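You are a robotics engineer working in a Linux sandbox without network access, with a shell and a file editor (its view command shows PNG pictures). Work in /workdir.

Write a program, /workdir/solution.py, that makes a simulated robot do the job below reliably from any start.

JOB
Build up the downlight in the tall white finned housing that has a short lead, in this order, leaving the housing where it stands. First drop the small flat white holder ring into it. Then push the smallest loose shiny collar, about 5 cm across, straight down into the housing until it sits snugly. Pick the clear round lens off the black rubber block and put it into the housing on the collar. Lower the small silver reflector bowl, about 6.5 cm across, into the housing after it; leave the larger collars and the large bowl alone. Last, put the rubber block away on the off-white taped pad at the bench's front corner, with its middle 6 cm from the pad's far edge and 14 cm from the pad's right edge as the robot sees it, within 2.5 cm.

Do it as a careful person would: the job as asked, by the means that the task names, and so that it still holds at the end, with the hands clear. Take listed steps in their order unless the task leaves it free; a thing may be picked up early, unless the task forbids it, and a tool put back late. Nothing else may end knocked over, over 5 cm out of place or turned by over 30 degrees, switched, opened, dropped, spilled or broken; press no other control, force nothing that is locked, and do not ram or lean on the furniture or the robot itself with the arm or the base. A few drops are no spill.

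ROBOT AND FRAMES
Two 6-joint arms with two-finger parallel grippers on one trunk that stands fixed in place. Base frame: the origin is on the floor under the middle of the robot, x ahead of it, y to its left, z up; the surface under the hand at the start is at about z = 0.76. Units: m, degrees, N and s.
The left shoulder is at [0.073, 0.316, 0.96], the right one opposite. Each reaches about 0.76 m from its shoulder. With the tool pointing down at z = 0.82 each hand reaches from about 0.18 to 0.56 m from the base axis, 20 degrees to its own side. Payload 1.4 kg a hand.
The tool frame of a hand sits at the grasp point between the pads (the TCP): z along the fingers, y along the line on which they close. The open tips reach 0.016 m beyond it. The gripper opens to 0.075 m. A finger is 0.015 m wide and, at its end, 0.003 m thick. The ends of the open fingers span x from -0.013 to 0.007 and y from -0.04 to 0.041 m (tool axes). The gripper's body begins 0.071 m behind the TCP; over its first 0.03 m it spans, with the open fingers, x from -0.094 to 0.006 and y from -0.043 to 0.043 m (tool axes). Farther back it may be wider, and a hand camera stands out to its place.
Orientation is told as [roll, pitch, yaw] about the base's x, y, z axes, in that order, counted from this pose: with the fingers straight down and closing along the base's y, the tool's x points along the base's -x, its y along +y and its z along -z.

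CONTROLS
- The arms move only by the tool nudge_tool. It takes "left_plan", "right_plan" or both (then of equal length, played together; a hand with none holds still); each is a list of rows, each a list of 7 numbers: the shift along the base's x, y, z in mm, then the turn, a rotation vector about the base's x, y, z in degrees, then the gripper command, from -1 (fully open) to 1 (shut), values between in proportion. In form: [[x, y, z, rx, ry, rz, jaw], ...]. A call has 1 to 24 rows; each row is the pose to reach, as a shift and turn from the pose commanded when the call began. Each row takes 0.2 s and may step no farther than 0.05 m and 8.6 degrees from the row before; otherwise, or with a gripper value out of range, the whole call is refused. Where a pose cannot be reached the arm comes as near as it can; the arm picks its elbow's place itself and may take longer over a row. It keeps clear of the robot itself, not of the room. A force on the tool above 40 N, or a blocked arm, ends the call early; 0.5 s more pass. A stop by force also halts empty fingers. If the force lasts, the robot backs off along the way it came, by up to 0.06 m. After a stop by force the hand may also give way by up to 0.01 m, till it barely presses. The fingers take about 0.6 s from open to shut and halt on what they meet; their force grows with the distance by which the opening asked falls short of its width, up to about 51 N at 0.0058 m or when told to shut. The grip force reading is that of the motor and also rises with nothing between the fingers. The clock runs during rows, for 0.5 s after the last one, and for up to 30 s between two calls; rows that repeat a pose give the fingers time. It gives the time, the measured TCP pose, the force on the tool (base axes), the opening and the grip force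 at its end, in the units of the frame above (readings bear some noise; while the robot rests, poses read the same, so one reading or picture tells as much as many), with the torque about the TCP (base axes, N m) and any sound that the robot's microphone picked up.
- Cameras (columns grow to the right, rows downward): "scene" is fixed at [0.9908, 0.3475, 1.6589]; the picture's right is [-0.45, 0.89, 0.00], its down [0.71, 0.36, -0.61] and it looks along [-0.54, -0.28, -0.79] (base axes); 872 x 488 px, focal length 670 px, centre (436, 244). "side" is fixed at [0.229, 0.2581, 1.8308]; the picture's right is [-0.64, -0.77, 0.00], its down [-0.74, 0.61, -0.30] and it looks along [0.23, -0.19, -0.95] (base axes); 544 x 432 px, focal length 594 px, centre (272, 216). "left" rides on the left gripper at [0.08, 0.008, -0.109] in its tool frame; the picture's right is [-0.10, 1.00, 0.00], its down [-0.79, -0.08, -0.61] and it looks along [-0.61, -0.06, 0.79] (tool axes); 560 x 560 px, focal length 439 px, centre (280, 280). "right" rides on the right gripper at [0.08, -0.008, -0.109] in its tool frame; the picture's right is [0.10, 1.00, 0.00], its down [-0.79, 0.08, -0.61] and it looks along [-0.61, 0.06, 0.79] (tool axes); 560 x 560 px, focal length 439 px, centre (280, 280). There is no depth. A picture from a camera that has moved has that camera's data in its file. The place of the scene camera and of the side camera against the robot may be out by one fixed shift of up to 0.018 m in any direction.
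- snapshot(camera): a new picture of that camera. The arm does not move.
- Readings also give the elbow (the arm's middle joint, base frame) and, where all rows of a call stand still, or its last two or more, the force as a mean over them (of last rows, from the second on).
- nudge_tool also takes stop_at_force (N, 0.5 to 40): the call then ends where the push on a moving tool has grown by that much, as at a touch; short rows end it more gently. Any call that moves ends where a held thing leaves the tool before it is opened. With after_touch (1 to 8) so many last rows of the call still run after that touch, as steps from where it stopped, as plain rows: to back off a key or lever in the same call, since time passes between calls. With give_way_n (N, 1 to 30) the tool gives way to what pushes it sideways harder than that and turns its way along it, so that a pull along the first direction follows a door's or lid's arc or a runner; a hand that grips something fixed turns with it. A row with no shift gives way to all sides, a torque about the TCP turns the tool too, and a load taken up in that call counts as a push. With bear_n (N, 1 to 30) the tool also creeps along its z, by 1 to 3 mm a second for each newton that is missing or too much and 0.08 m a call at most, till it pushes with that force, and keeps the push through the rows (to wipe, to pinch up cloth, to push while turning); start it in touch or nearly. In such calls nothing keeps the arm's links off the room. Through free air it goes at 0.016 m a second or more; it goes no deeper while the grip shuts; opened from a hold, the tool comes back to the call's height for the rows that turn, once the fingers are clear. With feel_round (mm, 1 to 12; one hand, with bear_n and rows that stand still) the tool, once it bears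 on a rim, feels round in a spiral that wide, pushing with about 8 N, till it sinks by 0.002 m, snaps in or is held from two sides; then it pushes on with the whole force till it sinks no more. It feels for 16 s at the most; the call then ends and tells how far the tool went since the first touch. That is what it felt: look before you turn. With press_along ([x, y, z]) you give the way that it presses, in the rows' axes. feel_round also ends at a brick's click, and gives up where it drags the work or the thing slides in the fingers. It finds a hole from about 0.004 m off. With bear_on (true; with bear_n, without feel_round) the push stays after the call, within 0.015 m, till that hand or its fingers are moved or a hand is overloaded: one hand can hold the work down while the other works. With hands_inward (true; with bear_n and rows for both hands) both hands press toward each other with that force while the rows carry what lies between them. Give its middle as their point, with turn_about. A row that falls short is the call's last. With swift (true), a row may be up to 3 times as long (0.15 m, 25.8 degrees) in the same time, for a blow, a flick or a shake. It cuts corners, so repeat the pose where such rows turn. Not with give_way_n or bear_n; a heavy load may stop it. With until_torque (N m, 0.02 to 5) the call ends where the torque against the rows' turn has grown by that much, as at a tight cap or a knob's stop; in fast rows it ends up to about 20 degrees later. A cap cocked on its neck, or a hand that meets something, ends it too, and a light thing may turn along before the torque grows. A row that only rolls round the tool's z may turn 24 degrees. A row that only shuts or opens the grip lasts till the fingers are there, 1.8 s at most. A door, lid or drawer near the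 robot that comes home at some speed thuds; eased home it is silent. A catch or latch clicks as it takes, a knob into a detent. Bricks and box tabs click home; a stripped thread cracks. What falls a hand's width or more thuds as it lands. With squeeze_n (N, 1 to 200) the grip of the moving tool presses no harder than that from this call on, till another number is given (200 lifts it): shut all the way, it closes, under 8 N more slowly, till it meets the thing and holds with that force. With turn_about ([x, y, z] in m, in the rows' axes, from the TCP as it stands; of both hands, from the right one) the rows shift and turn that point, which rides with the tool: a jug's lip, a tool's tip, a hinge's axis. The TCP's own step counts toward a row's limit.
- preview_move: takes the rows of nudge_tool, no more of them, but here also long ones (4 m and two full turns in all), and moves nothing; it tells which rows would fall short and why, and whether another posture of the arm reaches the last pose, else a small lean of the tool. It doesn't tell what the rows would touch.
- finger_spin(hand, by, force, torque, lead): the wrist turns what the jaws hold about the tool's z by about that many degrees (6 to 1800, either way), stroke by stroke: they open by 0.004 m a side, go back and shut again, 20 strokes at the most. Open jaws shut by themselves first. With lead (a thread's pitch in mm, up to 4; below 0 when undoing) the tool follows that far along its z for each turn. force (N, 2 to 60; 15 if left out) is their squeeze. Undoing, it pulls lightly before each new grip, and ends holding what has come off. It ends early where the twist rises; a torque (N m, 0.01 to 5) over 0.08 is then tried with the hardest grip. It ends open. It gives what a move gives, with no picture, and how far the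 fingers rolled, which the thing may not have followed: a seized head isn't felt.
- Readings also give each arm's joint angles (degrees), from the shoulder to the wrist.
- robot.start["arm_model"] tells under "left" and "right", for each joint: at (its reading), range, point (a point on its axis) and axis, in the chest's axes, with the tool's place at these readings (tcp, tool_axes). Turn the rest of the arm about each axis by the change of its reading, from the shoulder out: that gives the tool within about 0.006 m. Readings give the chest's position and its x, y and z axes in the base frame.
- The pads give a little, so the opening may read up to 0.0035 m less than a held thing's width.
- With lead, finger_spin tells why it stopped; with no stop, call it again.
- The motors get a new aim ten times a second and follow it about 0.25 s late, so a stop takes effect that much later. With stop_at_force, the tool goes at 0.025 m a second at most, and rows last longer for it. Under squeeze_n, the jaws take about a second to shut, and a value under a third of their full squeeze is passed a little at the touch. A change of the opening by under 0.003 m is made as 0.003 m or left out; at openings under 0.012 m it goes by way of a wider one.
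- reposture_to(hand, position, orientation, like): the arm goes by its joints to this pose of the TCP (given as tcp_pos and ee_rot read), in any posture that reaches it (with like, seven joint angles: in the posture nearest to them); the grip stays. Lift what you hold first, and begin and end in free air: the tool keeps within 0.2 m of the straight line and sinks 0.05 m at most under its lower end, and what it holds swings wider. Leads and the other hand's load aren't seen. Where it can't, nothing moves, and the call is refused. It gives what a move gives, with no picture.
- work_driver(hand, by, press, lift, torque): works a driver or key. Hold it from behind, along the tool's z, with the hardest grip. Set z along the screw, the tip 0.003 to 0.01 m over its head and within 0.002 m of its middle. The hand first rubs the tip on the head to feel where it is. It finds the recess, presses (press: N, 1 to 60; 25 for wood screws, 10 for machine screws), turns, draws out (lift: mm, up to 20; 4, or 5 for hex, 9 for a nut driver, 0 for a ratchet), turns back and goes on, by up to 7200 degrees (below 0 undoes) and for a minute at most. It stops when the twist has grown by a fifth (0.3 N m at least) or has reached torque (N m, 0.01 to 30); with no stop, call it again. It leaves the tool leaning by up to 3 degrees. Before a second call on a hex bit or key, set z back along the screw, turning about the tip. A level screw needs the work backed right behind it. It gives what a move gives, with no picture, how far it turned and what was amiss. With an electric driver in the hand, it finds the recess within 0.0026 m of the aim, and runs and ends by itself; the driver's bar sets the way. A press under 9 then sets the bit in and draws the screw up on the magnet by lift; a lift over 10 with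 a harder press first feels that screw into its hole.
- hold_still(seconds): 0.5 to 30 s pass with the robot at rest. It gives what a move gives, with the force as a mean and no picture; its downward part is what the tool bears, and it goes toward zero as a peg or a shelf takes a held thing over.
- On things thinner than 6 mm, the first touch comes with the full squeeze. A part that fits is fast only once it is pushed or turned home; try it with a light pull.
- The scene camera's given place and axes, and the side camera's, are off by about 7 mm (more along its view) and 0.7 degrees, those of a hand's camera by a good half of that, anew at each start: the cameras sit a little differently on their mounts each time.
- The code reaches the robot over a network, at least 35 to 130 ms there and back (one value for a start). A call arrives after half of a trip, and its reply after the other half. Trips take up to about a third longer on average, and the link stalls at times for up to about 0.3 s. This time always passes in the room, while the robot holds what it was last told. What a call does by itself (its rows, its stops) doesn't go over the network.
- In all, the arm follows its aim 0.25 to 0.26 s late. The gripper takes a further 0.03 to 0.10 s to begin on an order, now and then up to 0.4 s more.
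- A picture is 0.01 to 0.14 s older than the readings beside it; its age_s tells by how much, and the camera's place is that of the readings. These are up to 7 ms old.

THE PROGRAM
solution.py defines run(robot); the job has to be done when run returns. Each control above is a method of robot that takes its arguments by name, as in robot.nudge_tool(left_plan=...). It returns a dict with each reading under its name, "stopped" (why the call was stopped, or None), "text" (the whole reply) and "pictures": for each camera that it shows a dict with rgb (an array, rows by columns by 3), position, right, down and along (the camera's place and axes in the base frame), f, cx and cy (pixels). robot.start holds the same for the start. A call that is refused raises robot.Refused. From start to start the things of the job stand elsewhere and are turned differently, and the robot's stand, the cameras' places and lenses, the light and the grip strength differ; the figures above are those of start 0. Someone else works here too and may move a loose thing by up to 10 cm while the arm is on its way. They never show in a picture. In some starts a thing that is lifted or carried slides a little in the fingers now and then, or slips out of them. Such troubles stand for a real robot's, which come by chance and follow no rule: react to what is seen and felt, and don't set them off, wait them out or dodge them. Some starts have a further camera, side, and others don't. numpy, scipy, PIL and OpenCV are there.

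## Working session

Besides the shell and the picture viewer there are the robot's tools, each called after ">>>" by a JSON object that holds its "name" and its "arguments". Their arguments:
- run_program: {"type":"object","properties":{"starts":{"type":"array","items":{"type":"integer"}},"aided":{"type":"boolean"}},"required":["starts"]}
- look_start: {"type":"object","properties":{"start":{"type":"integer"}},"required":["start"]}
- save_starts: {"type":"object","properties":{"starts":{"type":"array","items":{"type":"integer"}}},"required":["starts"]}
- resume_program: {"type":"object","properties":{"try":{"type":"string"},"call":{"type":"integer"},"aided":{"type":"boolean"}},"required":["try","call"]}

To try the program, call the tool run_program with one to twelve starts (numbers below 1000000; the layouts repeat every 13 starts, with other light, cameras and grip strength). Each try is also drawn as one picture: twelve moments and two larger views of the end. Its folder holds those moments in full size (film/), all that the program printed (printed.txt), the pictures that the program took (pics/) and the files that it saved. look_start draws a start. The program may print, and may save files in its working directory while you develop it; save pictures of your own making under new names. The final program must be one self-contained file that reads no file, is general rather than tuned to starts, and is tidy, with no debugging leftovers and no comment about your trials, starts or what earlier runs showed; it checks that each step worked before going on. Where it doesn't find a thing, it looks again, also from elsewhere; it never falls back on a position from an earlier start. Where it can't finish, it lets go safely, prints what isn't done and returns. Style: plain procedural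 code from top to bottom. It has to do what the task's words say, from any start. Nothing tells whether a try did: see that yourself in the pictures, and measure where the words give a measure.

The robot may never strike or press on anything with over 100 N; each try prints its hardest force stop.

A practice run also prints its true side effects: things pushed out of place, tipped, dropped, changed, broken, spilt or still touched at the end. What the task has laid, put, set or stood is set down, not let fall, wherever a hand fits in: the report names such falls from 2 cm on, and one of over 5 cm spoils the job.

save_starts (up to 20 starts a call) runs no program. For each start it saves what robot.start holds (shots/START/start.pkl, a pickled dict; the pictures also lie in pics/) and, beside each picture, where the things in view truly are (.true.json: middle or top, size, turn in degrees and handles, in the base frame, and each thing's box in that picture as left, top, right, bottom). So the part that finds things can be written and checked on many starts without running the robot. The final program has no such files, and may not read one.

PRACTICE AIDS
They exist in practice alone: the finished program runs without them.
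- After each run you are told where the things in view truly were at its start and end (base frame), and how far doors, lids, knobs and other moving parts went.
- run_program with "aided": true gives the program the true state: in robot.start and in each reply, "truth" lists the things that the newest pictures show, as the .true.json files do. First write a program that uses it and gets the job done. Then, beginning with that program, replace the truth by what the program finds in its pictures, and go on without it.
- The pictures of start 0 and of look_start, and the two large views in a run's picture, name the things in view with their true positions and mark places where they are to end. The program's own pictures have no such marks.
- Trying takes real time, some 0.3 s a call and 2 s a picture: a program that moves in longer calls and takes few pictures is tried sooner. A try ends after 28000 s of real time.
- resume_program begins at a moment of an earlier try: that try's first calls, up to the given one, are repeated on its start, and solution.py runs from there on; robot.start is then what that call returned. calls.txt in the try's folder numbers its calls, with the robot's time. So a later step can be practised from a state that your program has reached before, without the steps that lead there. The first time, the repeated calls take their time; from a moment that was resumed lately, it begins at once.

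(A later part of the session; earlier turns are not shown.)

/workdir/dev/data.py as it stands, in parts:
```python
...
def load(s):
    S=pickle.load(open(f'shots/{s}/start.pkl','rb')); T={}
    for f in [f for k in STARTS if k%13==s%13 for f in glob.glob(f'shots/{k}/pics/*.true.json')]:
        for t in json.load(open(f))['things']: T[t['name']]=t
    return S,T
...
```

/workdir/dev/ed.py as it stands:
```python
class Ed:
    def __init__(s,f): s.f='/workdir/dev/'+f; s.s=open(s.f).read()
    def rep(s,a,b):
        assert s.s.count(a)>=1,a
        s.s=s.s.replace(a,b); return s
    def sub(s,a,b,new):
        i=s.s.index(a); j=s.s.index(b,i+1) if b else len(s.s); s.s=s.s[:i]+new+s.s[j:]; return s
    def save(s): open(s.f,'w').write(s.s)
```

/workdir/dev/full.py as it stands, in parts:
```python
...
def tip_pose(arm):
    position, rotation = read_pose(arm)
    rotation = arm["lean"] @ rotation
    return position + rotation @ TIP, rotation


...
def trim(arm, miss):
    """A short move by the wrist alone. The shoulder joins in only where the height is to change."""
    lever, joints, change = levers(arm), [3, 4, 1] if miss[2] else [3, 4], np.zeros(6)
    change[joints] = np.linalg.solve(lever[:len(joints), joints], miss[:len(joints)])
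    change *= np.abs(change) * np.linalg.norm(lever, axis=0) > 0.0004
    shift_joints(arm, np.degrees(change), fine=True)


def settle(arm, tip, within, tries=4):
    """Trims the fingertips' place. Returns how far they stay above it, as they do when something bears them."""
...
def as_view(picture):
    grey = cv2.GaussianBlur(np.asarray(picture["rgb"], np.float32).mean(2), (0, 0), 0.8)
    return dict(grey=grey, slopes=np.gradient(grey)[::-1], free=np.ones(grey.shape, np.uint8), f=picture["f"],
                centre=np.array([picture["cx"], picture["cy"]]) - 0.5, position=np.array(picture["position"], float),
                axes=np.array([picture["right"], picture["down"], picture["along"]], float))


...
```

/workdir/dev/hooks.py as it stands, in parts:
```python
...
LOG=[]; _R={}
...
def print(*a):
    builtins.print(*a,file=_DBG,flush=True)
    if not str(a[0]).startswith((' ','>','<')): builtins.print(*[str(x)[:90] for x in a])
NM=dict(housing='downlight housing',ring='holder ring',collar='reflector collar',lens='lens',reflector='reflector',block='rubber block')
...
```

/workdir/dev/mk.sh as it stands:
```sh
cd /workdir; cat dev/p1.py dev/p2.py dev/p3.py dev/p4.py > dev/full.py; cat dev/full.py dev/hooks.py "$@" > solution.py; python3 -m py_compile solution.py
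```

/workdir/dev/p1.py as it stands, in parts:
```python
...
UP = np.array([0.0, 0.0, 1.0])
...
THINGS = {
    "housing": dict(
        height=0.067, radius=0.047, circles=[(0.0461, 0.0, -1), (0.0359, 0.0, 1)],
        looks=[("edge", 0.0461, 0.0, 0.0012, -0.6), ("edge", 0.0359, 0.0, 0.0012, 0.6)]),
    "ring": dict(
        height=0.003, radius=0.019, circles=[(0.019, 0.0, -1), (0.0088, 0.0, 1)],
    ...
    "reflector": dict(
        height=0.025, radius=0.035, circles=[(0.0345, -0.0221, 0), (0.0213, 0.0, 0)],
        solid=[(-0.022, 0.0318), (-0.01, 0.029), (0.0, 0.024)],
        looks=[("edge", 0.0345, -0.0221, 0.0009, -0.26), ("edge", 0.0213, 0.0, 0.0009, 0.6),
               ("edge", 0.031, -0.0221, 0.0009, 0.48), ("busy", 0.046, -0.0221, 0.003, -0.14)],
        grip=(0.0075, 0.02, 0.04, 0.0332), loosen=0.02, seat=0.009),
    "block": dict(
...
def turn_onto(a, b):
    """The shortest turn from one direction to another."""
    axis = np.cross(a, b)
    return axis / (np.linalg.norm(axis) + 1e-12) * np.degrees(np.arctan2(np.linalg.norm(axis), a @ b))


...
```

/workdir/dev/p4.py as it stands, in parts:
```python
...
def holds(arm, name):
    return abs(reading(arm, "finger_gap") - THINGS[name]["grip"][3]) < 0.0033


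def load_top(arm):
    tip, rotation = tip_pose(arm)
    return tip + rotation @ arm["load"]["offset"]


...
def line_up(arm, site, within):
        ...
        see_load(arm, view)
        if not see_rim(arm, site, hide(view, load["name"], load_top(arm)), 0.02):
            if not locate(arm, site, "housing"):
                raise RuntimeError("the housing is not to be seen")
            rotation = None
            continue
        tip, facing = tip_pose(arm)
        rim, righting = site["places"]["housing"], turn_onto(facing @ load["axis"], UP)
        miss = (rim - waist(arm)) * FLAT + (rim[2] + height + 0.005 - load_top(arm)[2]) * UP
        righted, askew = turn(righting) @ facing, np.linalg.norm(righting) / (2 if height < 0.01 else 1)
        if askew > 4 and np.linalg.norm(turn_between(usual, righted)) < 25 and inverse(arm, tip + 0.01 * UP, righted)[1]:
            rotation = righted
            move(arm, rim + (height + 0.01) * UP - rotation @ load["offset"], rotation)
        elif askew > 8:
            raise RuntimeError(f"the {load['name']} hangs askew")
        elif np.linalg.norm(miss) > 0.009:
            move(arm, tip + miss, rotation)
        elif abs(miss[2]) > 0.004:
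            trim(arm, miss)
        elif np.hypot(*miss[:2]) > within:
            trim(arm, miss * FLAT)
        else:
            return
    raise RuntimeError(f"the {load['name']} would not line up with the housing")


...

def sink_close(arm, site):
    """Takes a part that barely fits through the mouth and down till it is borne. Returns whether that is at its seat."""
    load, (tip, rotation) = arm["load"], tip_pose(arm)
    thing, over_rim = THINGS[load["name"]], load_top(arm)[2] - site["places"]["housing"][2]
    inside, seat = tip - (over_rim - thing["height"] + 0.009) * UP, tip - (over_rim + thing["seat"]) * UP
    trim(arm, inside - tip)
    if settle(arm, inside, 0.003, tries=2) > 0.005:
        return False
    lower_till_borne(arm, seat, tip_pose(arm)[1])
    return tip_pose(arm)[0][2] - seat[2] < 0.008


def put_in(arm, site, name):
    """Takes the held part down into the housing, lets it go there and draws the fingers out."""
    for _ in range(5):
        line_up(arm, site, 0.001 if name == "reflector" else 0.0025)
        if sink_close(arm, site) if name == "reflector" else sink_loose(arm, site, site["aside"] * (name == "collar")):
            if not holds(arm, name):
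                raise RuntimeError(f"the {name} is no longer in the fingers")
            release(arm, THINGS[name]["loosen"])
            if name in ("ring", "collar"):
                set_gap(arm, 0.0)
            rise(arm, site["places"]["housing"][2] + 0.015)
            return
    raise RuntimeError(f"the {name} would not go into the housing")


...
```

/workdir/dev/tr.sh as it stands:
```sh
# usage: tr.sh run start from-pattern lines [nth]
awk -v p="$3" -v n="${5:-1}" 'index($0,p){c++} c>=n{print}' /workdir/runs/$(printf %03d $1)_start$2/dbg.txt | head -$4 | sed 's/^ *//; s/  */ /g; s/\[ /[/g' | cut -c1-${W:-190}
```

View /tmp/m.png

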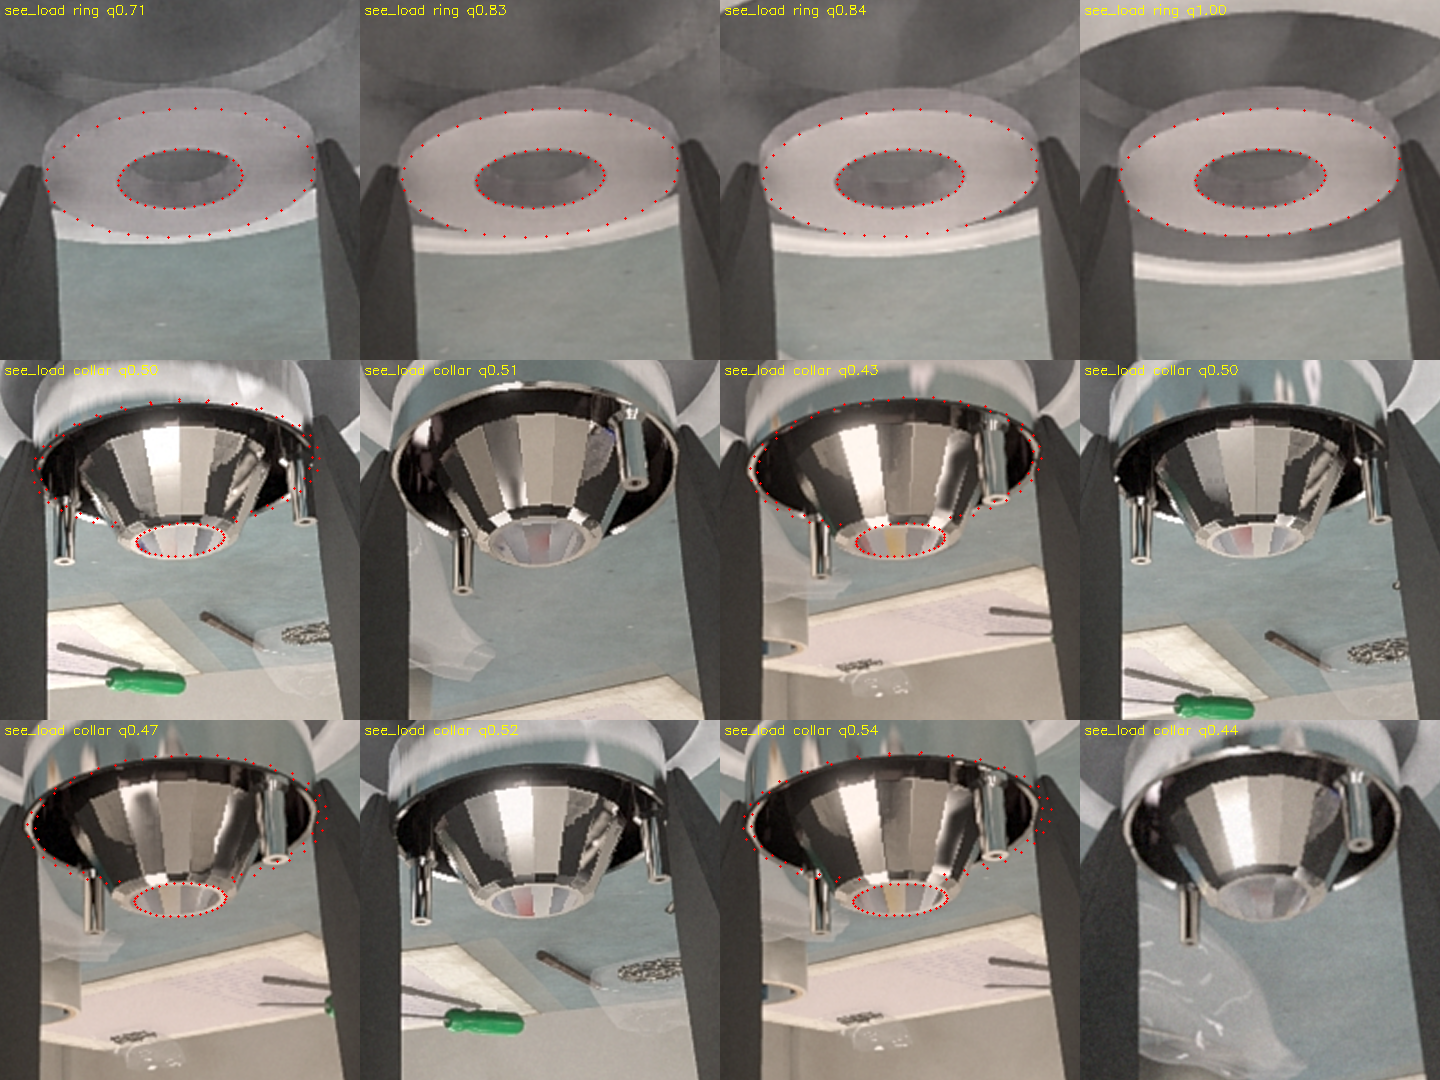

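```bash
cd /workdir; W=150 sh dev/tr.sh 26 3 "put_in ['reflector']" 36
```

```text
> put_in ['reflector'] t=123.8 call=144
> line_up [0.001] t=123.8 call=144
. 145 move<rise tip [379.7 235.1 877.6] F [0.9 0.4 -2.1] gap 33.9/0 H [467 103 794] t0 ref-H [-86 136] bot 853 t1
. 146 move<travel tip [419.6 167.5 876.2] F [-6.8 3.8 -1.7] gap 33.9/0 H [467 103 794] t0 ref-H [-45 70] bot 852 t1
. 147 move<travel tip [459.9 99.4 874.1] F [-7.7 5.2 -1.1] gap 33.9/0 H [467 103 794] t0 ref-H [-3 4] bot 850 t1
. 148 move<travel tip [460. 102.3 862.6] F [1.4 0.6 2.2] gap 33.9/0 H [467 103 794] t0 ref-H [-4 6] bot 838 t1
[44] see_load reflector [466.5 99. 866.3] d [0. 0. 0.] tilt [-1.7 -2.3] q 0.82 err [3.5 -10. 3.3]
[45] confirm housing [463.8 96.3 833.8] d [-3.2 -1.2 6.8] tilt [-1.8 -0.6] q 0.69 err [-3.2 -6.7 6.8]
. 150 move<line_up tip [462.2 97.6 853.8] F [-0.7 0.3 2. ] gap 33.9/0 H [467 103 794] t0 ref-H [-2 0] bot 829 t1
[46] see_load reflector [461.6 98.8 861.5] d [0. 0. 0.] tilt [-1.6 -1.8] q 0.71 err [-3.4 -4.2 7.5]
[47] confirm housing [463.1 98.1 833.9] d [-0.1 0.4 0.4] tilt [-0. 0.2] q 0.73 err [-3.9 -4.9 6.9]
. 152 trim<line_up tip [463.2 98.9 852.3] F [-0.1 0. 2.2] gap 33.9/0 H [467 103 794] t0 ref-H [-1 1] bot 827 t1
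[48] see_load reflector [462.4 99.8 860.1] d [0. 0. 0.] tilt [-1.6 -2.3] q 0.69 err [-3.6 -4.2 8.1]
[49] confirm housing [463.6 98.5 834.5] d [0.4 0.4 0.5] tilt [-0. -0.1] q 0.75 err [-3.4 -4.5 7.5]
> sink_close [] t=129.3 call=153
. 154 trim<sink_close tip [463.4 99. 846.3] F [-4.1 2.4 1.5] gap 40.5/0 H [467 102 794] t0 ref-H [-3 -2] bot 775 t18
. 155 trim<settle tip [462.9 99.4 839.6] F [-1.2 0.7 0.4] gap 40.5/0 H [467 102 794] t0 ref-H [-3 -2] bot 774 t18
> lower_till_borne [] t=131.1 call=155
. 156 move<lower_till_borne tip [463.1 98.2 820.8] F [0.1 0.2 1.5] gap 40.5/0 H [467 102 794] t0 ref-H [-3 -2] bot 774 t18
. 157 trim<lower_till_borne tip [464.7 101.5 813.4] F [-0.3 0.6 3. ] gap 40.5/0 H [467 102 794] t0 ref-H [-2 -2] bot 775 t16
. 158 trim<lower_till_borne tip [464.4 100.1 811.6] F [-3.2 1.6 4.6] gap 40.5/1 H [467 102 794] t0 ref-H [-2 -2] bot 780 t12
. 159 trim<lower_till_borne tip [465. 101. 811.1] F [-1.6 1.6 6.3] gap 40.5/1 H [467 102 794] t0 ref-H [-2 -2] bot 780 t12
. 160 lower_till_borne<g tip [465.1 101.3 812.2] F [0.3 0.8 0.5] gap 40.8/1 H [467 102 794] t0 ref-H [-2 -2] bot 780 t12
< tip [465.1 101.3 812.2] gap 40.800000000000004 F [0.3 0.8 0.5] None
< raised put_in RuntimeError('the reflector is no longer in the fingers')
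reflector: the reflector is no longer in the fingers
> let_go [] t=134.9 call=160
. 162 move<rise tip [467. 100.7 878.2] F [-1.5 0.4 -2.8] gap 40.5/0 H [467 102 794] t0 ref-H [-3 -2] bot 776 t15
. 163 gap>75.0 tip [466.9 100.2 878.4] F [0.1 -0.1 -0.6] gap 75.0/0 H [467 102 794] t0 ref-H [-3 -2] bot 776 t15
> look_inside ['reflector'] t=139.4 call=163
. 164 move<travel tip [489.6 97.9 897.1] F [-7. 3.1 -3.3] gap 75.0/0 H [467 102 794] t0 ref-H [-3 -2] bot 776 t15
. 165 move<travel tip [514.9 95.2 917.2] F [-7.2 2.1 -1.9] gap 75.0/0 H [467 102 794] t0 ref-H [-3 -2] bot 776 t15
[50] look_inside housing [468.8 98.5 837.3] d [5.2 -0. 2.8] tilt [0.7 1. ] q 0.91 err [1.8 -3.5 10.3]
[51] look_inside reflector [464.4 101.6 826.6] d [-4.2 3. -1.7] tilt [-1.4 -1.9] q 0.54 err [0.4 1.6 25.6]
< tip [514.9 95.2 917.2] gap 75.0 F [-7.2 2.1 -1.9] [-4.2 3. -0. ]
> put_block_away [] t=141.6 call=166
```

```bash
cd /workdir; ls runs/026_start3 runs/026_start3/film; head -5 runs/026_start3/calls.txt | cut -c1-200; python3 - <<'E'
import json,glob,numpy as np
for s in range(13):
    d=json.load(open(glob.glob(f'shots/{s}/pics/*scene.json')[0])); T=json.load(open(glob.glob(f'shots/{s}/pics/*scene.true.json')[0]))
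    if s==0: print(d); print([t for t in (T if isinstance(T,list) else T['things']) if 'goal' in t['name'] or 'housing' in t['name']])
    h=[t for t in (T if isinstance(T,list) else T['things']) if t['name']=='downlight housing'][0]['centre']
    v=np.array(d['position'])-h; sh=np.array(h)-[.073,.316,0]
    print(s,h,'dist %.2f from vert %.0f az %.0f bearing %.0f reach %.2f f %.0f'%(np.linalg.norm(v),np.degrees(np.arccos(v[2]/np.linalg.norm(v))),np.degrees(np.arctan2(v[1],v[0])),np.degrees(np.arctan2(sh[1],sh[0])),np.hypot(*sh[:2]),d['f']))
E
```

```text
runs/026_start3:
calls.txt
dbg.txt
film
film.png
log.pkl
pics
printed.txt
solution.py

runs/026_start3/film:
00_0s.png
01_6s.png
02_27s.png
03_50s.png
04_73s.png
05_93s.png
06_117s.png
07_143s.png
08_171s.png
09_197s.png
10_224s.png
11_252s.png
1 0.1 s snapshot
2 0.2 s snapshot
3 3.4 s reposture_to
4 4.5 s reposture_to
5 5.6 s reposture_to
{'position': [0.9908, 0.3475, 1.6589], 'right': [-0.4535, 0.8913, 0.0], 'down': [0.7054, 0.3589, -0.6112], 'along': [-0.5447, -0.2772, -0.7915], 'f': 670.4, 'cx': 436.0, 'cy': 244.0, 'age_s': 0.016}
[{'name': 'downlight housing', 'centre': [0.655, 0.204, 0.794], 'size': [0.093, 0.093, 0.068], 'yaw': -23.0, 'tilt': 0, 'foot_top_z': [0.76, 0.828], 'box': [409, 379, 481, 458]}, {'name': 'first housing mouth', 'top': [0.655, 0.204, 0.775], 'size': [0.071, 0.071], 'yaw': -15.0}]
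0 [0.655, 0.204, 0.794] dist 0.94 from vert 23 az 23 bearing -11 reach 0.59 f 670
1 [0.547, 0.088, 0.794] dist 0.86 from vert 44 az -1 bearing -26 reach 0.53 f 670
2 [0.489, 0.065, 0.794] dist 1.20 from vert 28 az 19 bearing -31 reach 0.49 f 670
3 [0.467, 0.103, 0.794] dist 0.98 from vert 53 az -48 bearing -28 reach 0.45 f 661
4 [0.626, 0.158, 0.794] dist 0.91 from vert 34 az -6 bearing -16 reach 0.58 f 670
5 [0.598, 0.131, 0.794] dist 0.93 from vert 39 az 46 bearing -19 reach 0.56 f 670
6 [0.593, 0.011, 0.794] dist 0.95 from vert 42 az -62 bearing -30 reach 0.60 f 608
7 [0.597, 0.033, 0.794] dist 0.86 from vert 22 az 17 bearing -28 reach 0.60 f 589
8 [0.572, 0.058, 0.794] dist 0.88 from vert 45 az 2 bearing -27 reach 0.56 f 670
9 [0.62, 0.203, 0.794] dist 0.83 from vert 33 az 35 bearing -12 reach 0.56 f 563
10 [0.516, 0.05, 0.794] dist 0.97 from vert 33 az 22 bearing -31 reach 0.52 f 645
11 [0.543, 0.145, 0.794] dist 0.81 from vert 36 az 15 bearing -20 reach 0.50 f 670
12 [0.575, 0.148, 0.794] dist 0.79 from vert 43 az 13 bearing -19 reach 0.53 f 670
```

```bash
cd /workdir; for i in 1 2 3 4; do cp dev/p$i.py dev/p${i}_v3.py; done; python3 - <<'E'
import sys; sys.path.insert(0,'dev')
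from ed import Ed
e=Ed('p1.py')
e.rep('''circles=[(0.0345, -0.0221, 0), (0.0213, 0.0, 0)],
        solid=[(-0.022, 0.0318), (-0.01, 0.029), (0.0, 0.024)],''','''circles=[(0.0322, -0.0219, 1), (0.0343, -0.0223, -1), (0.0213, 0.0, 1), (0.0235, 0.0, -1)],
        solid=[(-0.02, 0.0305), (-0.01, 0.0285), (0.0, 0.0225)],''').rep('seat=0.009','seat=0.007').save()
e=Ed('p4.py')
e.sub('def sink_close','def put_in','''def sink_close(arm, site):
    """Takes a part that barely fits through the mouth in short steps, and down to its seat. Returns whether it got there."""
    load, tip = arm["load"], tip_pose(arm)[0]
    thing, over_rim = THINGS[load["name"]], load_top(arm)[2] - site["places"]["housing"][2]
    mouth, seat = tip - (over_rim - thing["height"]) * UP, tip - (over_rim + thing["seat"]) * UP
    for _ in range(3):
        if tip_pose(arm)[0][2] > mouth[2] - 0.003:
            trim(arm, mouth - 0.004 * UP - tip_pose(arm)[0])
    if tip_pose(arm)[0][2] > mouth[2] - 0.002 or not holds(arm, load["name"]):
        return False
    for goal in ((mouth + seat) / 2, seat + 0.001 * UP):
        trim(arm, goal - tip_pose(arm)[0])
    return settle(arm, seat + 0.001 * UP, 0.002, tries=2) < 0.005


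''').rep("rim[2] + height + 0.005 - load_top(arm)[2]","rim[2] + height + 0.004 - load_top(arm)[2]").rep("elif abs(miss[2]) > 0.004:","elif abs(miss[2]) > 0.0025:").save()
E
cat > dev/x5.py <<'E'

_see_rim=see_rim
HALF=dict(ring=.0016,collar=.014,lens=.0015,reflector=.0088)
def see_rim(arm,site,view,span):
    import sys
    ok=_see_rim(arm,site,view,span); load=arm['load']; T=_R.get('T',{})
    if ok and load and NM[load['name']] in T and NM['housing'] in T:
        top=site['places']['housing']+np.array(T[NM[load['name']]]['centre'])+HALF[load['name']]*UP-np.array(T[NM['housing']]['centre'])-.033*UP
        tip,R=tip_pose(arm); new=R.T@(top-tip); load['n']=load.get('n',0)+1
        if sys._getframe(1).f_code.co_name=='line_up' and load['n']<4:
            v=as_view(arm['robot'].snapshot(camera='scene')['pictures']['scene']); v['position']+=site['shifts']['scene']
            pk=lambda v:{k:(np.packbits(x) if k=='free' else x) for k,x in v.items() if k not in('grey','slopes')}
            LOG.append(dict(tag='scene '+load['name'],name=load['name'],truth=T,call=_R['calls'],view=pk(v),own=pk(view),rim=site['places']['housing'],true=top,
                found=dict(top=load_top(arm),tilt=turn_onto(UP,R@load['axis']),yaw=0,quality=0),first=load['n']==1,tip=tip))
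            print('   est-true',(load_top(arm)-top)*1e3)
        load['offset']+=(new-load['offset'])/min(load['n'],2)
    return ok
def put_block_away(site): return True
E
sh dev/mk.sh dev/x5.py
```

```text
(no output)
```

>>> {"name": "run_program", "arguments": {"starts": [0,3,6,8,9,10], "aided": true}}

```text
start 0: the program ran to its end; ended at 83 s after 107 calls; force stops 0; side effects: none; picture: runs/028_start0/film.png
truly, at the start (base frame, m): holder ring middle [0.568, 0.358, 0.762], turned 149.0 degrees; downlight housing middle [0.655, 0.204, 0.794], turned -23.0 degrees; reflector collar middle [0.46, 0.14, 0.774], turned -90.0 degrees; first housing mouth top [0.655, 0.204, 0.775], turned -15.0 degrees; lens middle [0.44, 0.24, 0.785], turned -90.0 degrees; reflector middle [0.48, 0.34, 0.776], turned -90.0 degrees; rubber block middle [0.44, 0.24, 0.772], turned -90.0 degrees; taped work pad top [0.434, -0.082, 0.762], turned -90.0 degrees; right driver bit middle [0.425, -0.205, 0.917], turned to -0.0 degrees (shut 0.0, open 360.0); right torque collar middle [0.425, -0.205, 0.971], turned to 60.0 degrees (shut 0.0, open 200.0); tape roll middle [0.549, -0.268, 0.786], turned -90.0 degrees; right start lever middle [0.438, -0.226, 1.057], turned to -0.0 degrees (shut 0.0, open 4.0); tissue paper middle [0.364, -0.115, 0.762], its own corners [[0.324, -0.096, 0.762], [0.345, -0.155, 0.762], [0.403, -0.133, 0.762], [0.382, -0.075, 0.762]], 100% lying open; LED test bulb middle [0.467, -0.401, 0.69], turned 0.0 degrees; electric screwdriver middle [0.426, -0.205, 1.085], turned -60.0 degrees; right direction switch middle [0.404, -0.218, 1.143], slid to -0.0 (shut 0.0, open 0.01)
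truly, at the end (base frame, m): holder ring middle [0.655, 0.204, 0.778], turned 133.0 degrees; downlight housing middle [0.655, 0.204, 0.794], turned -23.0 degrees; reflector collar middle [0.647, 0.207, 0.792], turned -84.0 degrees; first housing mouth top [0.655, 0.204, 0.775], turned -15.0 degrees; lens middle [0.44, 0.24, 0.785], turned -90.0 degrees; reflector middle [0.48, 0.34, 0.776], turned -90.0 degrees; rubber block middle [0.44, 0.24, 0.772], turned -90.0 degrees; taped work pad top [0.434, -0.082, 0.762], turned -90.0 degrees; right driver bit middle [0.425, -0.205, 0.917], turned to -0.0 degrees (shut 0.0, open 360.0); downlight lead middle [0.633, 0.159, 0.764]; right torque collar middle [0.425, -0.205, 0.971], turned to 60.0 degrees (shut 0.0, open 200.0); lead connector middle [0.604, 0.133, 0.763], turned -52.0 degrees; tape roll middle [0.549, -0.268, 0.786], turned -90.0 degrees; right start lever middle [0.438, -0.226, 1.057], turned to -0.0 degrees (shut 0.0, open 4.0); screw bag middle [0.722, 0.039, 0.784]; tissue paper middle [0.364, -0.115, 0.762], its own corners [[0.324, -0.096, 0.762], [0.345, -0.155, 0.762], [0.403, -0.133, 0.762], [0.382, -0.075, 0.762]], 100% lying open
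truly, parts that move: right driver bit turns from 0 (shut) to 360 (open) degrees: -0 at the start, -0 to -0 on the way, -0 at the end; right torque collar turns from 0 (shut) to 200 (open) degrees: 60 at the start, 60 to 60 on the way, 60 at the end; right start lever turns from 0 (shut) to 4 (open) degrees: -0 at the start, -0 to -0 on the way, -0 at the end; right direction switch slides from 0 (shut) to 10 (open) mm: -0 at the start, -0 to -0 on the way, -0 at the end
stopped: it found no way there; nothing moved
not done: collar, lens, reflector, block
calls 107 pics 44 real 108 s cpu 10

start 3: the program ran to its end; ended at 428 s after 542 calls; force stops 1, the hardest at 40 N; side effects: none; picture: runs/028_start3/film.png
truly, at the start (base frame, m): holder ring middle [0.587, 0.343, 0.762], turned 147.0 degrees; downlight housing middle [0.467, 0.103, 0.794], turned -89.0 degrees; reflector collar middle [0.36, 0.04, 0.774], turned -90.0 degrees; first housing mouth top [0.467, 0.103, 0.775], turned -81.0 degrees; lens middle [0.34, 0.14, 0.785], turned -90.0 degrees; reflector middle [0.38, 0.24, 0.776], turned -90.0 degrees; rubber block middle [0.34, 0.14, 0.772], turned -90.0 degrees; taped work pad top [0.334, -0.182, 0.762], turned -90.0 degrees; right driver bit middle [0.325, -0.305, 0.917], turned to -0.0 degrees (shut 0.0, open 360.0); tape roll middle [0.449, -0.368, 0.786], turned -90.0 degrees; right torque collar middle [0.325, -0.305, 0.971], turned to 60.0 degrees (shut 0.0, open 200.0); right start lever middle [0.338, -0.326, 1.057], turned to -0.0 degrees (shut 0.0, open 4.0); LED test bulb middle [0.367, -0.501, 0.69], turned 0.0 degrees; electric screwdriver middle [0.326, -0.305, 1.085], turned -60.0 degrees; rail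 light plug middle [0.504, -0.511, 0.701], turned 180.0 degrees; tissue paper middle [0.264, -0.215, 0.762], its own corners [[0.224, -0.196, 0.762], [0.245, -0.255, 0.762], [0.303, -0.233, 0.762], [0.282, -0.175, 0.762]], 100% lying open
truly, at the end (base frame, m): downlight housing middle [0.466, 0.101, 0.794], turned -88.0 degrees; reflector collar middle [0.468, 0.1, 0.79], turned -74.0 degrees; first housing mouth top [0.466, 0.101, 0.775], turned -80.0 degrees; reflector middle [0.462, 0.098, 0.803], turned -94.0 degrees; rubber block middle [0.34, 0.14, 0.772], turned -90.0 degrees; taped work pad top [0.334, -0.182, 0.762], turned -90.0 degrees; right driver bit middle [0.325, -0.305, 0.917], turned to -0.0 degrees (shut 0.0, open 360.0); tape roll middle [0.449, -0.368, 0.786], turned -90.0 degrees; right torque collar middle [0.325, -0.305, 0.971], turned to 60.0 degrees (shut 0.0, open 200.0); right start lever middle [0.338, -0.326, 1.057], turned to -0.0 degrees (shut 0.0, open 4.0); LED test bulb middle [0.367, -0.501, 0.69], turned 0.0 degrees; electric screwdriver middle [0.326, -0.305, 1.085], turned -60.0 degrees; rail light plug middle [0.504, -0.511, 0.701], turned 180.0 degrees; lead connector middle [0.382, 0.12, 0.763], turned -121.0 degrees; tissue paper middle [0.31, 0.356, 0.762], its own corners [[0.301, 0.353, 0.764], [0.306, 0.347, 0.76], [0.319, 0.359, 0.76], [0.313, 0.365, 0.76]], 100% lying open; tissue paper middle [0.264, -0.215, 0.762], its own corners [[0.224, -0.196, 0.762], [0.245, -0.255, 0.762], [0.303, -0.233, 0.762], [0.282, -0.175, 0.762]], 100% lying open
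truly, parts that move: right driver bit turns from 0 (shut) to 360 (open) degrees: -0 at the start, -0 to -0 on the way, -0 at the end; right torque collar turns from 0 (shut) to 200 (open) degrees: 60 at the start, 60 to 60 on the way, 60 at the end; right start lever turns from 0 (shut) to 4 (open) degrees: -0 at the start, -0 to -0 on the way, -0 at the end; test lamp switch turns from -11 (shut) to 11 (open) degrees: -11 at the start, -11 to -11 on the way, -11 at the end; right direction switch slides from 0 (shut) to 10 (open) mm: -0 at the start, -0 to -0 on the way, -0 at the end
lens: the lens sits badly in the fingers
reflector: it found no way there; nothing moved
reflector: it found no way there; nothing moved
reflector: it found no way there; nothing moved
reflector: it found no way there; nothing moved
reflector: it found no way there; nothing moved
not done: reflector, block
calls 542 pics 189 real 457 s cpu 45

start 6: the program ran to its end; ended at 224 s after 262 calls; force stops 0; side effects: none; picture: runs/028_start6/film.png
truly, at the start (base frame, m): holder ring middle [0.515, 0.127, 0.762], turned 3.0 degrees; downlight housing middle [0.593, 0.011, 0.794], turned -10.0 degrees; reflector collar middle [0.41, -0.06, 0.774], turned -90.0 degrees; first housing mouth top [0.593, 0.011, 0.775], turned -2.0 degrees; lens middle [0.39, 0.04, 0.785], turned -90.0 degrees; reflector middle [0.43, 0.14, 0.776], turned -90.0 degrees; rubber block middle [0.39, 0.04, 0.772], turned -90.0 degrees; taped work pad top [0.384, -0.282, 0.762], turned -90.0 degrees; large reflector collar middle [0.418, 0.602, 0.78], turned -22.0 degrees; tissue paper middle [0.36, 0.256, 0.762], its own corners [[0.351, 0.253, 0.764], [0.356, 0.247, 0.76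], [0.369, 0.258, 0.76], [0.363, 0.265, 0.76]], 100% lying open; right torque collar middle [0.375, -0.405, 0.971], turned to 60.0 degrees (shut 0.0, open 200.0); tissue paper middle [0.313, -0.315, 0.762], its own corners [[0.274, -0.296, 0.762], [0.295, -0.355, 0.762], [0.353, -0.333, 0.762], [0.332, -0.275, 0.762]], 100% lying open; electric screwdriver middle [0.376, -0.405, 1.085], turned -60.0 degrees; right driver bit middle [0.374, -0.405, 0.917], turned to -0.0 degrees (shut 0.0, open 360.0); right start lever middle [0.388, -0.426, 1.057], turned to -0.0 degrees (shut 0.0, open 4.0); large reflector collar middle [0.562, 0.483, 0.78], turned -28.0 degrees
truly, at the end (base frame, m): downlight housing middle [0.592, 0.011, 0.794], turned -10.0 degrees; reflector collar middle [0.591, 0.013, 0.79], turned -78.0 degrees; first housing mouth top [0.592, 0.011, 0.775], turned -2.0 degrees; lens middle [0.592, 0.012, 0.805], turned -121.0 degrees; reflector middle [0.593, 0.012, 0.812], turned -96.0 degrees; rubber block middle [0.39, 0.04, 0.772], turned -90.0 degrees; taped work pad top [0.384, -0.282, 0.762], turned -90.0 degrees; tissue paper middle [0.36, 0.256, 0.762], its own corners [[0.351, 0.253, 0.764], [0.356, 0.247, 0.76], [0.369, 0.258, 0.76], [0.363, 0.265, 0.76]], 100% lying open; downlight lead middle [0.581, -0.037, 0.764]; lead connector middle [0.559, -0.069, 0.763], turned -40.0 degrees; electric screwdriver middle [0.376, -0.405, 1.085], turned -60.0 degrees; right torque collar middle [0.375, -0.405, 0.971], turned to 60.0 degrees (shut 0.0, open 200.0); right start lever middle [0.388, -0.426, 1.057], turned to -0.0 degrees (shut 0.0, open 4.0); right driver bit middle [0.374, -0.405, 0.917], turned to -0.0 degrees (shut 0.0, open 360.0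); screw middle [0.575, -0.172, 0.763], turned -80.0 degrees; screw middle [0.578, -0.187, 0.762], turned -64.0 degrees
truly, parts that move: right torque collar turns from 0 (shut) to 200 (open) degrees: 60 at the start, 60 to 60 on the way, 60 at the end; right driver bit turns from 0 (shut) to 360 (open) degrees: -0 at the start, -0 to -0 on the way, -0 at the end; right start lever turns from 0 (shut) to 4 (open) degrees: -0 at the start, -0 to -0 on the way, -0 at the end; first housing left screw turns from 1800 (shut) to 0 (open) degrees: -0 at the start, -0 to -0 on the way, -0 at the end
not done: reflector, block
calls 262 pics 103 real 262 s cpu 23

start 8: the program ran to its end; ended at 228 s after 291 calls; force stops 0; side effects: none; picture: runs/028_start8/film.png
truly, at the start (base frame, m): holder ring middle [0.593, 0.202, 0.762], turned 20.0 degrees; downlight housing middle [0.572, 0.058, 0.794], turned 121.0 degrees; reflector collar middle [0.41, -0.01, 0.774], turned -90.0 degrees; first housing mouth top [0.572, 0.058, 0.775], turned 129.0 degrees; lens middle [0.39, 0.09, 0.785], turned -90.0 degrees; reflector middle [0.43, 0.19, 0.776], turned -90.0 degrees; rubber block middle [0.39, 0.09, 0.772], turned -90.0 degrees; taped work pad top [0.384, -0.232, 0.762], turned -90.0 degrees; right torque collar middle [0.375, -0.355, 0.971], turned to 60.0 degrees (shut 0.0, open 200.0); electric screwdriver middle [0.376, -0.355, 1.085], turned -60.0 degrees; right driver bit middle [0.375, -0.355, 0.917], turned to -0.0 degrees (shut 0.0, open 360.0); tissue paper middle [0.314, -0.265, 0.762], its own corners [[0.274, -0.246, 0.762], [0.295, -0.305, 0.762], [0.353, -0.283, 0.762], [0.332, -0.225, 0.762]], 100% lying open;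 right start lever middle [0.388, -0.376, 1.057], turned to -0.0 degrees (shut 0.0, open 4.0); tissue paper middle [0.36, 0.306, 0.762], its own corners [[0.351, 0.303, 0.764], [0.356, 0.297, 0.76], [0.369, 0.309, 0.76], [0.363, 0.315, 0.76]], 100% lying open; large reflector collar middle [0.418, 0.652, 0.78], turned -22.0 degrees; small downlight housing middle [0.541, -0.219, 0.783], turned -90.0 degrees
truly, at the end (base frame, m): downlight housing middle [0.572, 0.058, 0.794], turned 121.0 degrees; reflector collar middle [0.57, 0.059, 0.79], turned -74.0 degrees; first housing mouth top [0.572, 0.058, 0.775], turned 129.0 degrees; lens middle [0.572, 0.057, 0.805], turned -116.0 degrees; reflector middle [0.572, 0.058, 0.812], turned -99.0 degrees; rubber block middle [0.39, 0.09, 0.772], turned -90.0 degrees; taped work pad top [0.384, -0.232, 0.762], turned -90.0 degrees; electric screwdriver middle [0.376, -0.355, 1.085], turned -60.0 degrees; downlight lead middle [0.615, 0.081, 0.764]; right torque collar middle [0.375, -0.355, 0.971], turned to 60.0 degrees (shut 0.0, open 200.0); tissue paper middle [0.36, 0.306, 0.762], its own corners [[0.351, 0.303, 0.764], [0.356, 0.297, 0.76], [0.369, 0.309, 0.76], [0.363, 0.315, 0.76]], 100% lying open; right start lever middle [0.388, -0.376, 1.057], turned to -0.0 degrees (shut 0.0, open 4.0); right driver bit middle [0.375, -0.355, 0.917], turned to -0.0 degrees (shut 0.0, open 360.0); lead connector middle [0.654, 0.084, 0.763], turned 90.0 degrees; tissue paper middle [0.314, -0.265, 0.762], its own corners [[0.274, -0.246, 0.762], [0.295, -0.305, 0.762], [0.353, -0.283, 0.762], [0.332, -0.225, 0.762]], 100% lying open; screw bag middle [0.672, -0.111, 0.784]
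truly, parts that move: right torque collar turns from 0 (shut) to 200 (open) degrees: 60 at the start, 60 to 60 on the way, 60 at the end; right driver bit turns from 0 (shut) to 360 (open) degrees: -0 at the start, -0 to -0 on the way, -0 at the end; right start lever turns from 0 (shut) to 4 (open) degrees: -0 at the start, -0 to -0 on the way, -0 at the end
collar: stopped (left hand): the held thing left the tool; the commanded pose is now the m
not done: reflector, block
calls 291 pics 113 real 274 s cpu 25

start 9: the program ran to its end; ended at 270 s after 315 calls; force stops 0; side effects: none; picture: runs/028_start9/film.png
truly, at the start (base frame, m): holder ring middle [0.62, 0.364, 0.762], turned 21.0 degrees; downlight housing middle [0.62, 0.203, 0.794], turned -34.0 degrees; reflector collar middle [0.41, 0.09, 0.774], turned -90.0 degrees; first housing mouth top [0.62, 0.203, 0.775], turned -26.0 degrees; lens middle [0.39, 0.19, 0.785], turned -90.0 degrees; reflector middle [0.43, 0.29, 0.776], turned -90.0 degrees; rubber block middle [0.39, 0.19, 0.772], turned -90.0 degrees; taped work pad top [0.384, -0.132, 0.762], turned -90.0 degrees; right driver bit middle [0.375, -0.255, 0.917], turned to -0.0 degrees (shut 0.0, open 360.0); right torque collar middle [0.375, -0.255, 0.971], turned to 60.0 degrees (shut 0.0, open 200.0); tape roll middle [0.499, -0.318, 0.786], turned -90.0 degrees; LED test bulb middle [0.417, -0.451, 0.69], turned 0.0 degrees; right start lever middle [0.388, -0.276, 1.057], turned to -0.0 degrees (shut 0.0, open 4.0); rail light plug middle [0.554, -0.461, 0.701], turned 180.0 degrees; electric screwdriver middle [0.376, -0.255, 1.085], turned -60.0 degrees; tissue paper middle [0.314, -0.165, 0.762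], its own corners [[0.274, -0.146, 0.762], [0.295, -0.205, 0.762], [0.353, -0.183, 0.762], [0.332, -0.125, 0.762]], 100% lying open
truly, at the end (base frame, m): downlight housing middle [0.62, 0.203, 0.794], turned -34.0 degrees; reflector collar middle [0.618, 0.201, 0.792], turned -70.0 degrees; first housing mouth top [0.62, 0.203, 0.775], turned -26.0 degrees; lens middle [0.619, 0.203, 0.807], turned -99.0 degrees; reflector middle [0.62, 0.203, 0.812], turned -101.0 degrees; rubber block middle [0.39, 0.19, 0.772], turned -90.0 degrees; taped work pad top [0.384, -0.132, 0.762], turned -90.0 degrees; right driver bit middle [0.375, -0.255, 0.917], turned to -0.0 degrees (shut 0.0, open 360.0); right torque collar middle [0.375, -0.255, 0.971], turned to 60.0 degrees (shut 0.0, open 200.0); tape roll middle [0.499, -0.318, 0.786], turned -90.0 degrees; LED test bulb middle [0.417, -0.451, 0.69], turned 0.0 degrees; right start lever middle [0.388, -0.276, 1.057], turned to -0.0 degrees (shut 0.0, open 4.0); rail light plug middle [0.554, -0.461, 0.701], turned 180.0 degrees; electric screwdriver middle [0.376, -0.255, 1.085], turned -60.0 degrees; tissue paper middle [0.314, -0.165, 0.762], its own corners [[0.274, -0.146, 0.762], [0.295, -0.205, 0.762], [0.353, -0.183, 0.762], [0.332, -0.125, 0.762]], 100% lying open; lead connector middle [0.556, 0.143, 0.763], turned -64.0 degrees
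truly, parts that move: right driver bit turns from 0 (shut) to 360 (open) degrees: -0 at the start, -0 to -0 on the way, -0 at the end; right torque collar turns from 0 (shut) to 200 (open) degrees: 60 at the start, 60 to 60 on the way, 60 at the end; right start lever turns from 0 (shut) to 4 (open) degrees: -0 at the start, -0 to -0 on the way, -0 at the end; test lamp switch turns from -11 (shut) to 11 (open) degrees: -11 at the start, -11 to -11 on the way, -11 at the end
ring: stopped (left hand): the held thing left the tool; the commanded pose is now the mea
reflector: the fingers missed the reflector
not done: reflector, block
calls 315 pics 120 real 303 s cpu 26

start 10: the program ran to its end; ended at 156 s after 200 calls; force stops 0; side effects: reflector was dropped, not set down; picture: runs/028_start10/film.png
truly, at the start (base frame, m): holder ring middle [0.58, 0.275, 0.762], turned 167.0 degrees; downlight housing middle [0.516, 0.05, 0.794], turned 4.0 degrees; reflector collar middle [0.41, -0.01, 0.774], turned -90.0 degrees; first housing mouth top [0.516, 0.05, 0.775], turned 12.0 degrees; lens middle [0.39, 0.09, 0.785], turned -90.0 degrees; reflector middle [0.43, 0.19, 0.776], turned -90.0 degrees; rubber block middle [0.39, 0.09, 0.772], turned -90.0 degrees; taped work pad top [0.384, -0.232, 0.762], turned -90.0 degrees; right torque collar middle [0.375, -0.355, 0.971], turned to 60.0 degrees (shut 0.0, open 200.0); electric screwdriver middle [0.376, -0.355, 1.085], turned -60.0 degrees; tissue paper middle [0.36, 0.306, 0.762], its own corners [[0.351, 0.303, 0.764], [0.356, 0.297, 0.76], [0.369, 0.308, 0.76], [0.363, 0.315, 0.76]], 100% lying open; tissue paper middle [0.314, -0.265, 0.762], its own corners [[0.274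, -0.246, 0.762], [0.295, -0.305, 0.762], [0.353, -0.283, 0.762], [0.332, -0.225, 0.762]], 100% lying open; right driver bit middle [0.374, -0.355, 0.917], turned to -0.0 degrees (shut 0.0, open 360.0); large reflector collar middle [0.418, 0.652, 0.78], turned -22.0 degrees; lead connector middle [0.502, -0.036, 0.763], turned -27.0 degrees; right start lever middle [0.388, -0.376, 1.057], turned to -0.0 degrees (shut 0.0, open 4.0)
truly, at the end (base frame, m): holder ring middle [0.517, 0.05, 0.778], turned 143.0 degrees; downlight housing middle [0.517, 0.049, 0.794], turned 6.0 degrees; reflector collar middle [0.519, 0.05, 0.79], turned -52.0 degrees; first housing mouth top [0.517, 0.049, 0.775], turned 14.0 degrees; lens middle [0.512, 0.042, 0.804], turned -107.0 degrees; reflector middle [0.515, 0.048, 0.804], turned -89.0 degrees; rubber block middle [0.39, 0.09, 0.772], turned -90.0 degrees; taped work pad top [0.384, -0.232, 0.762], turned -90.0 degrees; downlight lead middle [0.519, 0.0, 0.764]; lead connector middle [0.503, -0.036, 0.763], turned -29.0 degrees; screw bag middle [0.673, -0.112, 0.783]; electric screwdriver middle [0.376, -0.355, 1.085], turned -60.0 degrees; right torque collar middle [0.375, -0.355, 0.971], turned to 60.0 degrees (shut 0.0, open 200.0); right start lever middle [0.388, -0.376, 1.057], turned to -0.0 degrees (shut 0.0, open 4.0); small downlight housing middle [0.541, -0.219, 0.783], turned -90.0 degrees; right driver bit middle [0.374, -0.355, 0.917], turned to -0.0 degrees (shut 0.0, open 360.0)
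truly, parts that move: right torque collar turns from 0 (shut) to 200 (open) degrees: 60 at the start, 60 to 60 on the way, 60 at the end; right driver bit turns from 0 (shut) to 360 (open) degrees: -0 at the start, -0 to -0 on the way, -0 at the end; right start lever turns from 0 (shut) to 4 (open) degrees: -0 at the start, -0 to -0 on the way, -0 at the end
reflector: the reflector is no longer in the fingers
done
calls 200 pics 73 real 189 s cpu 13
```

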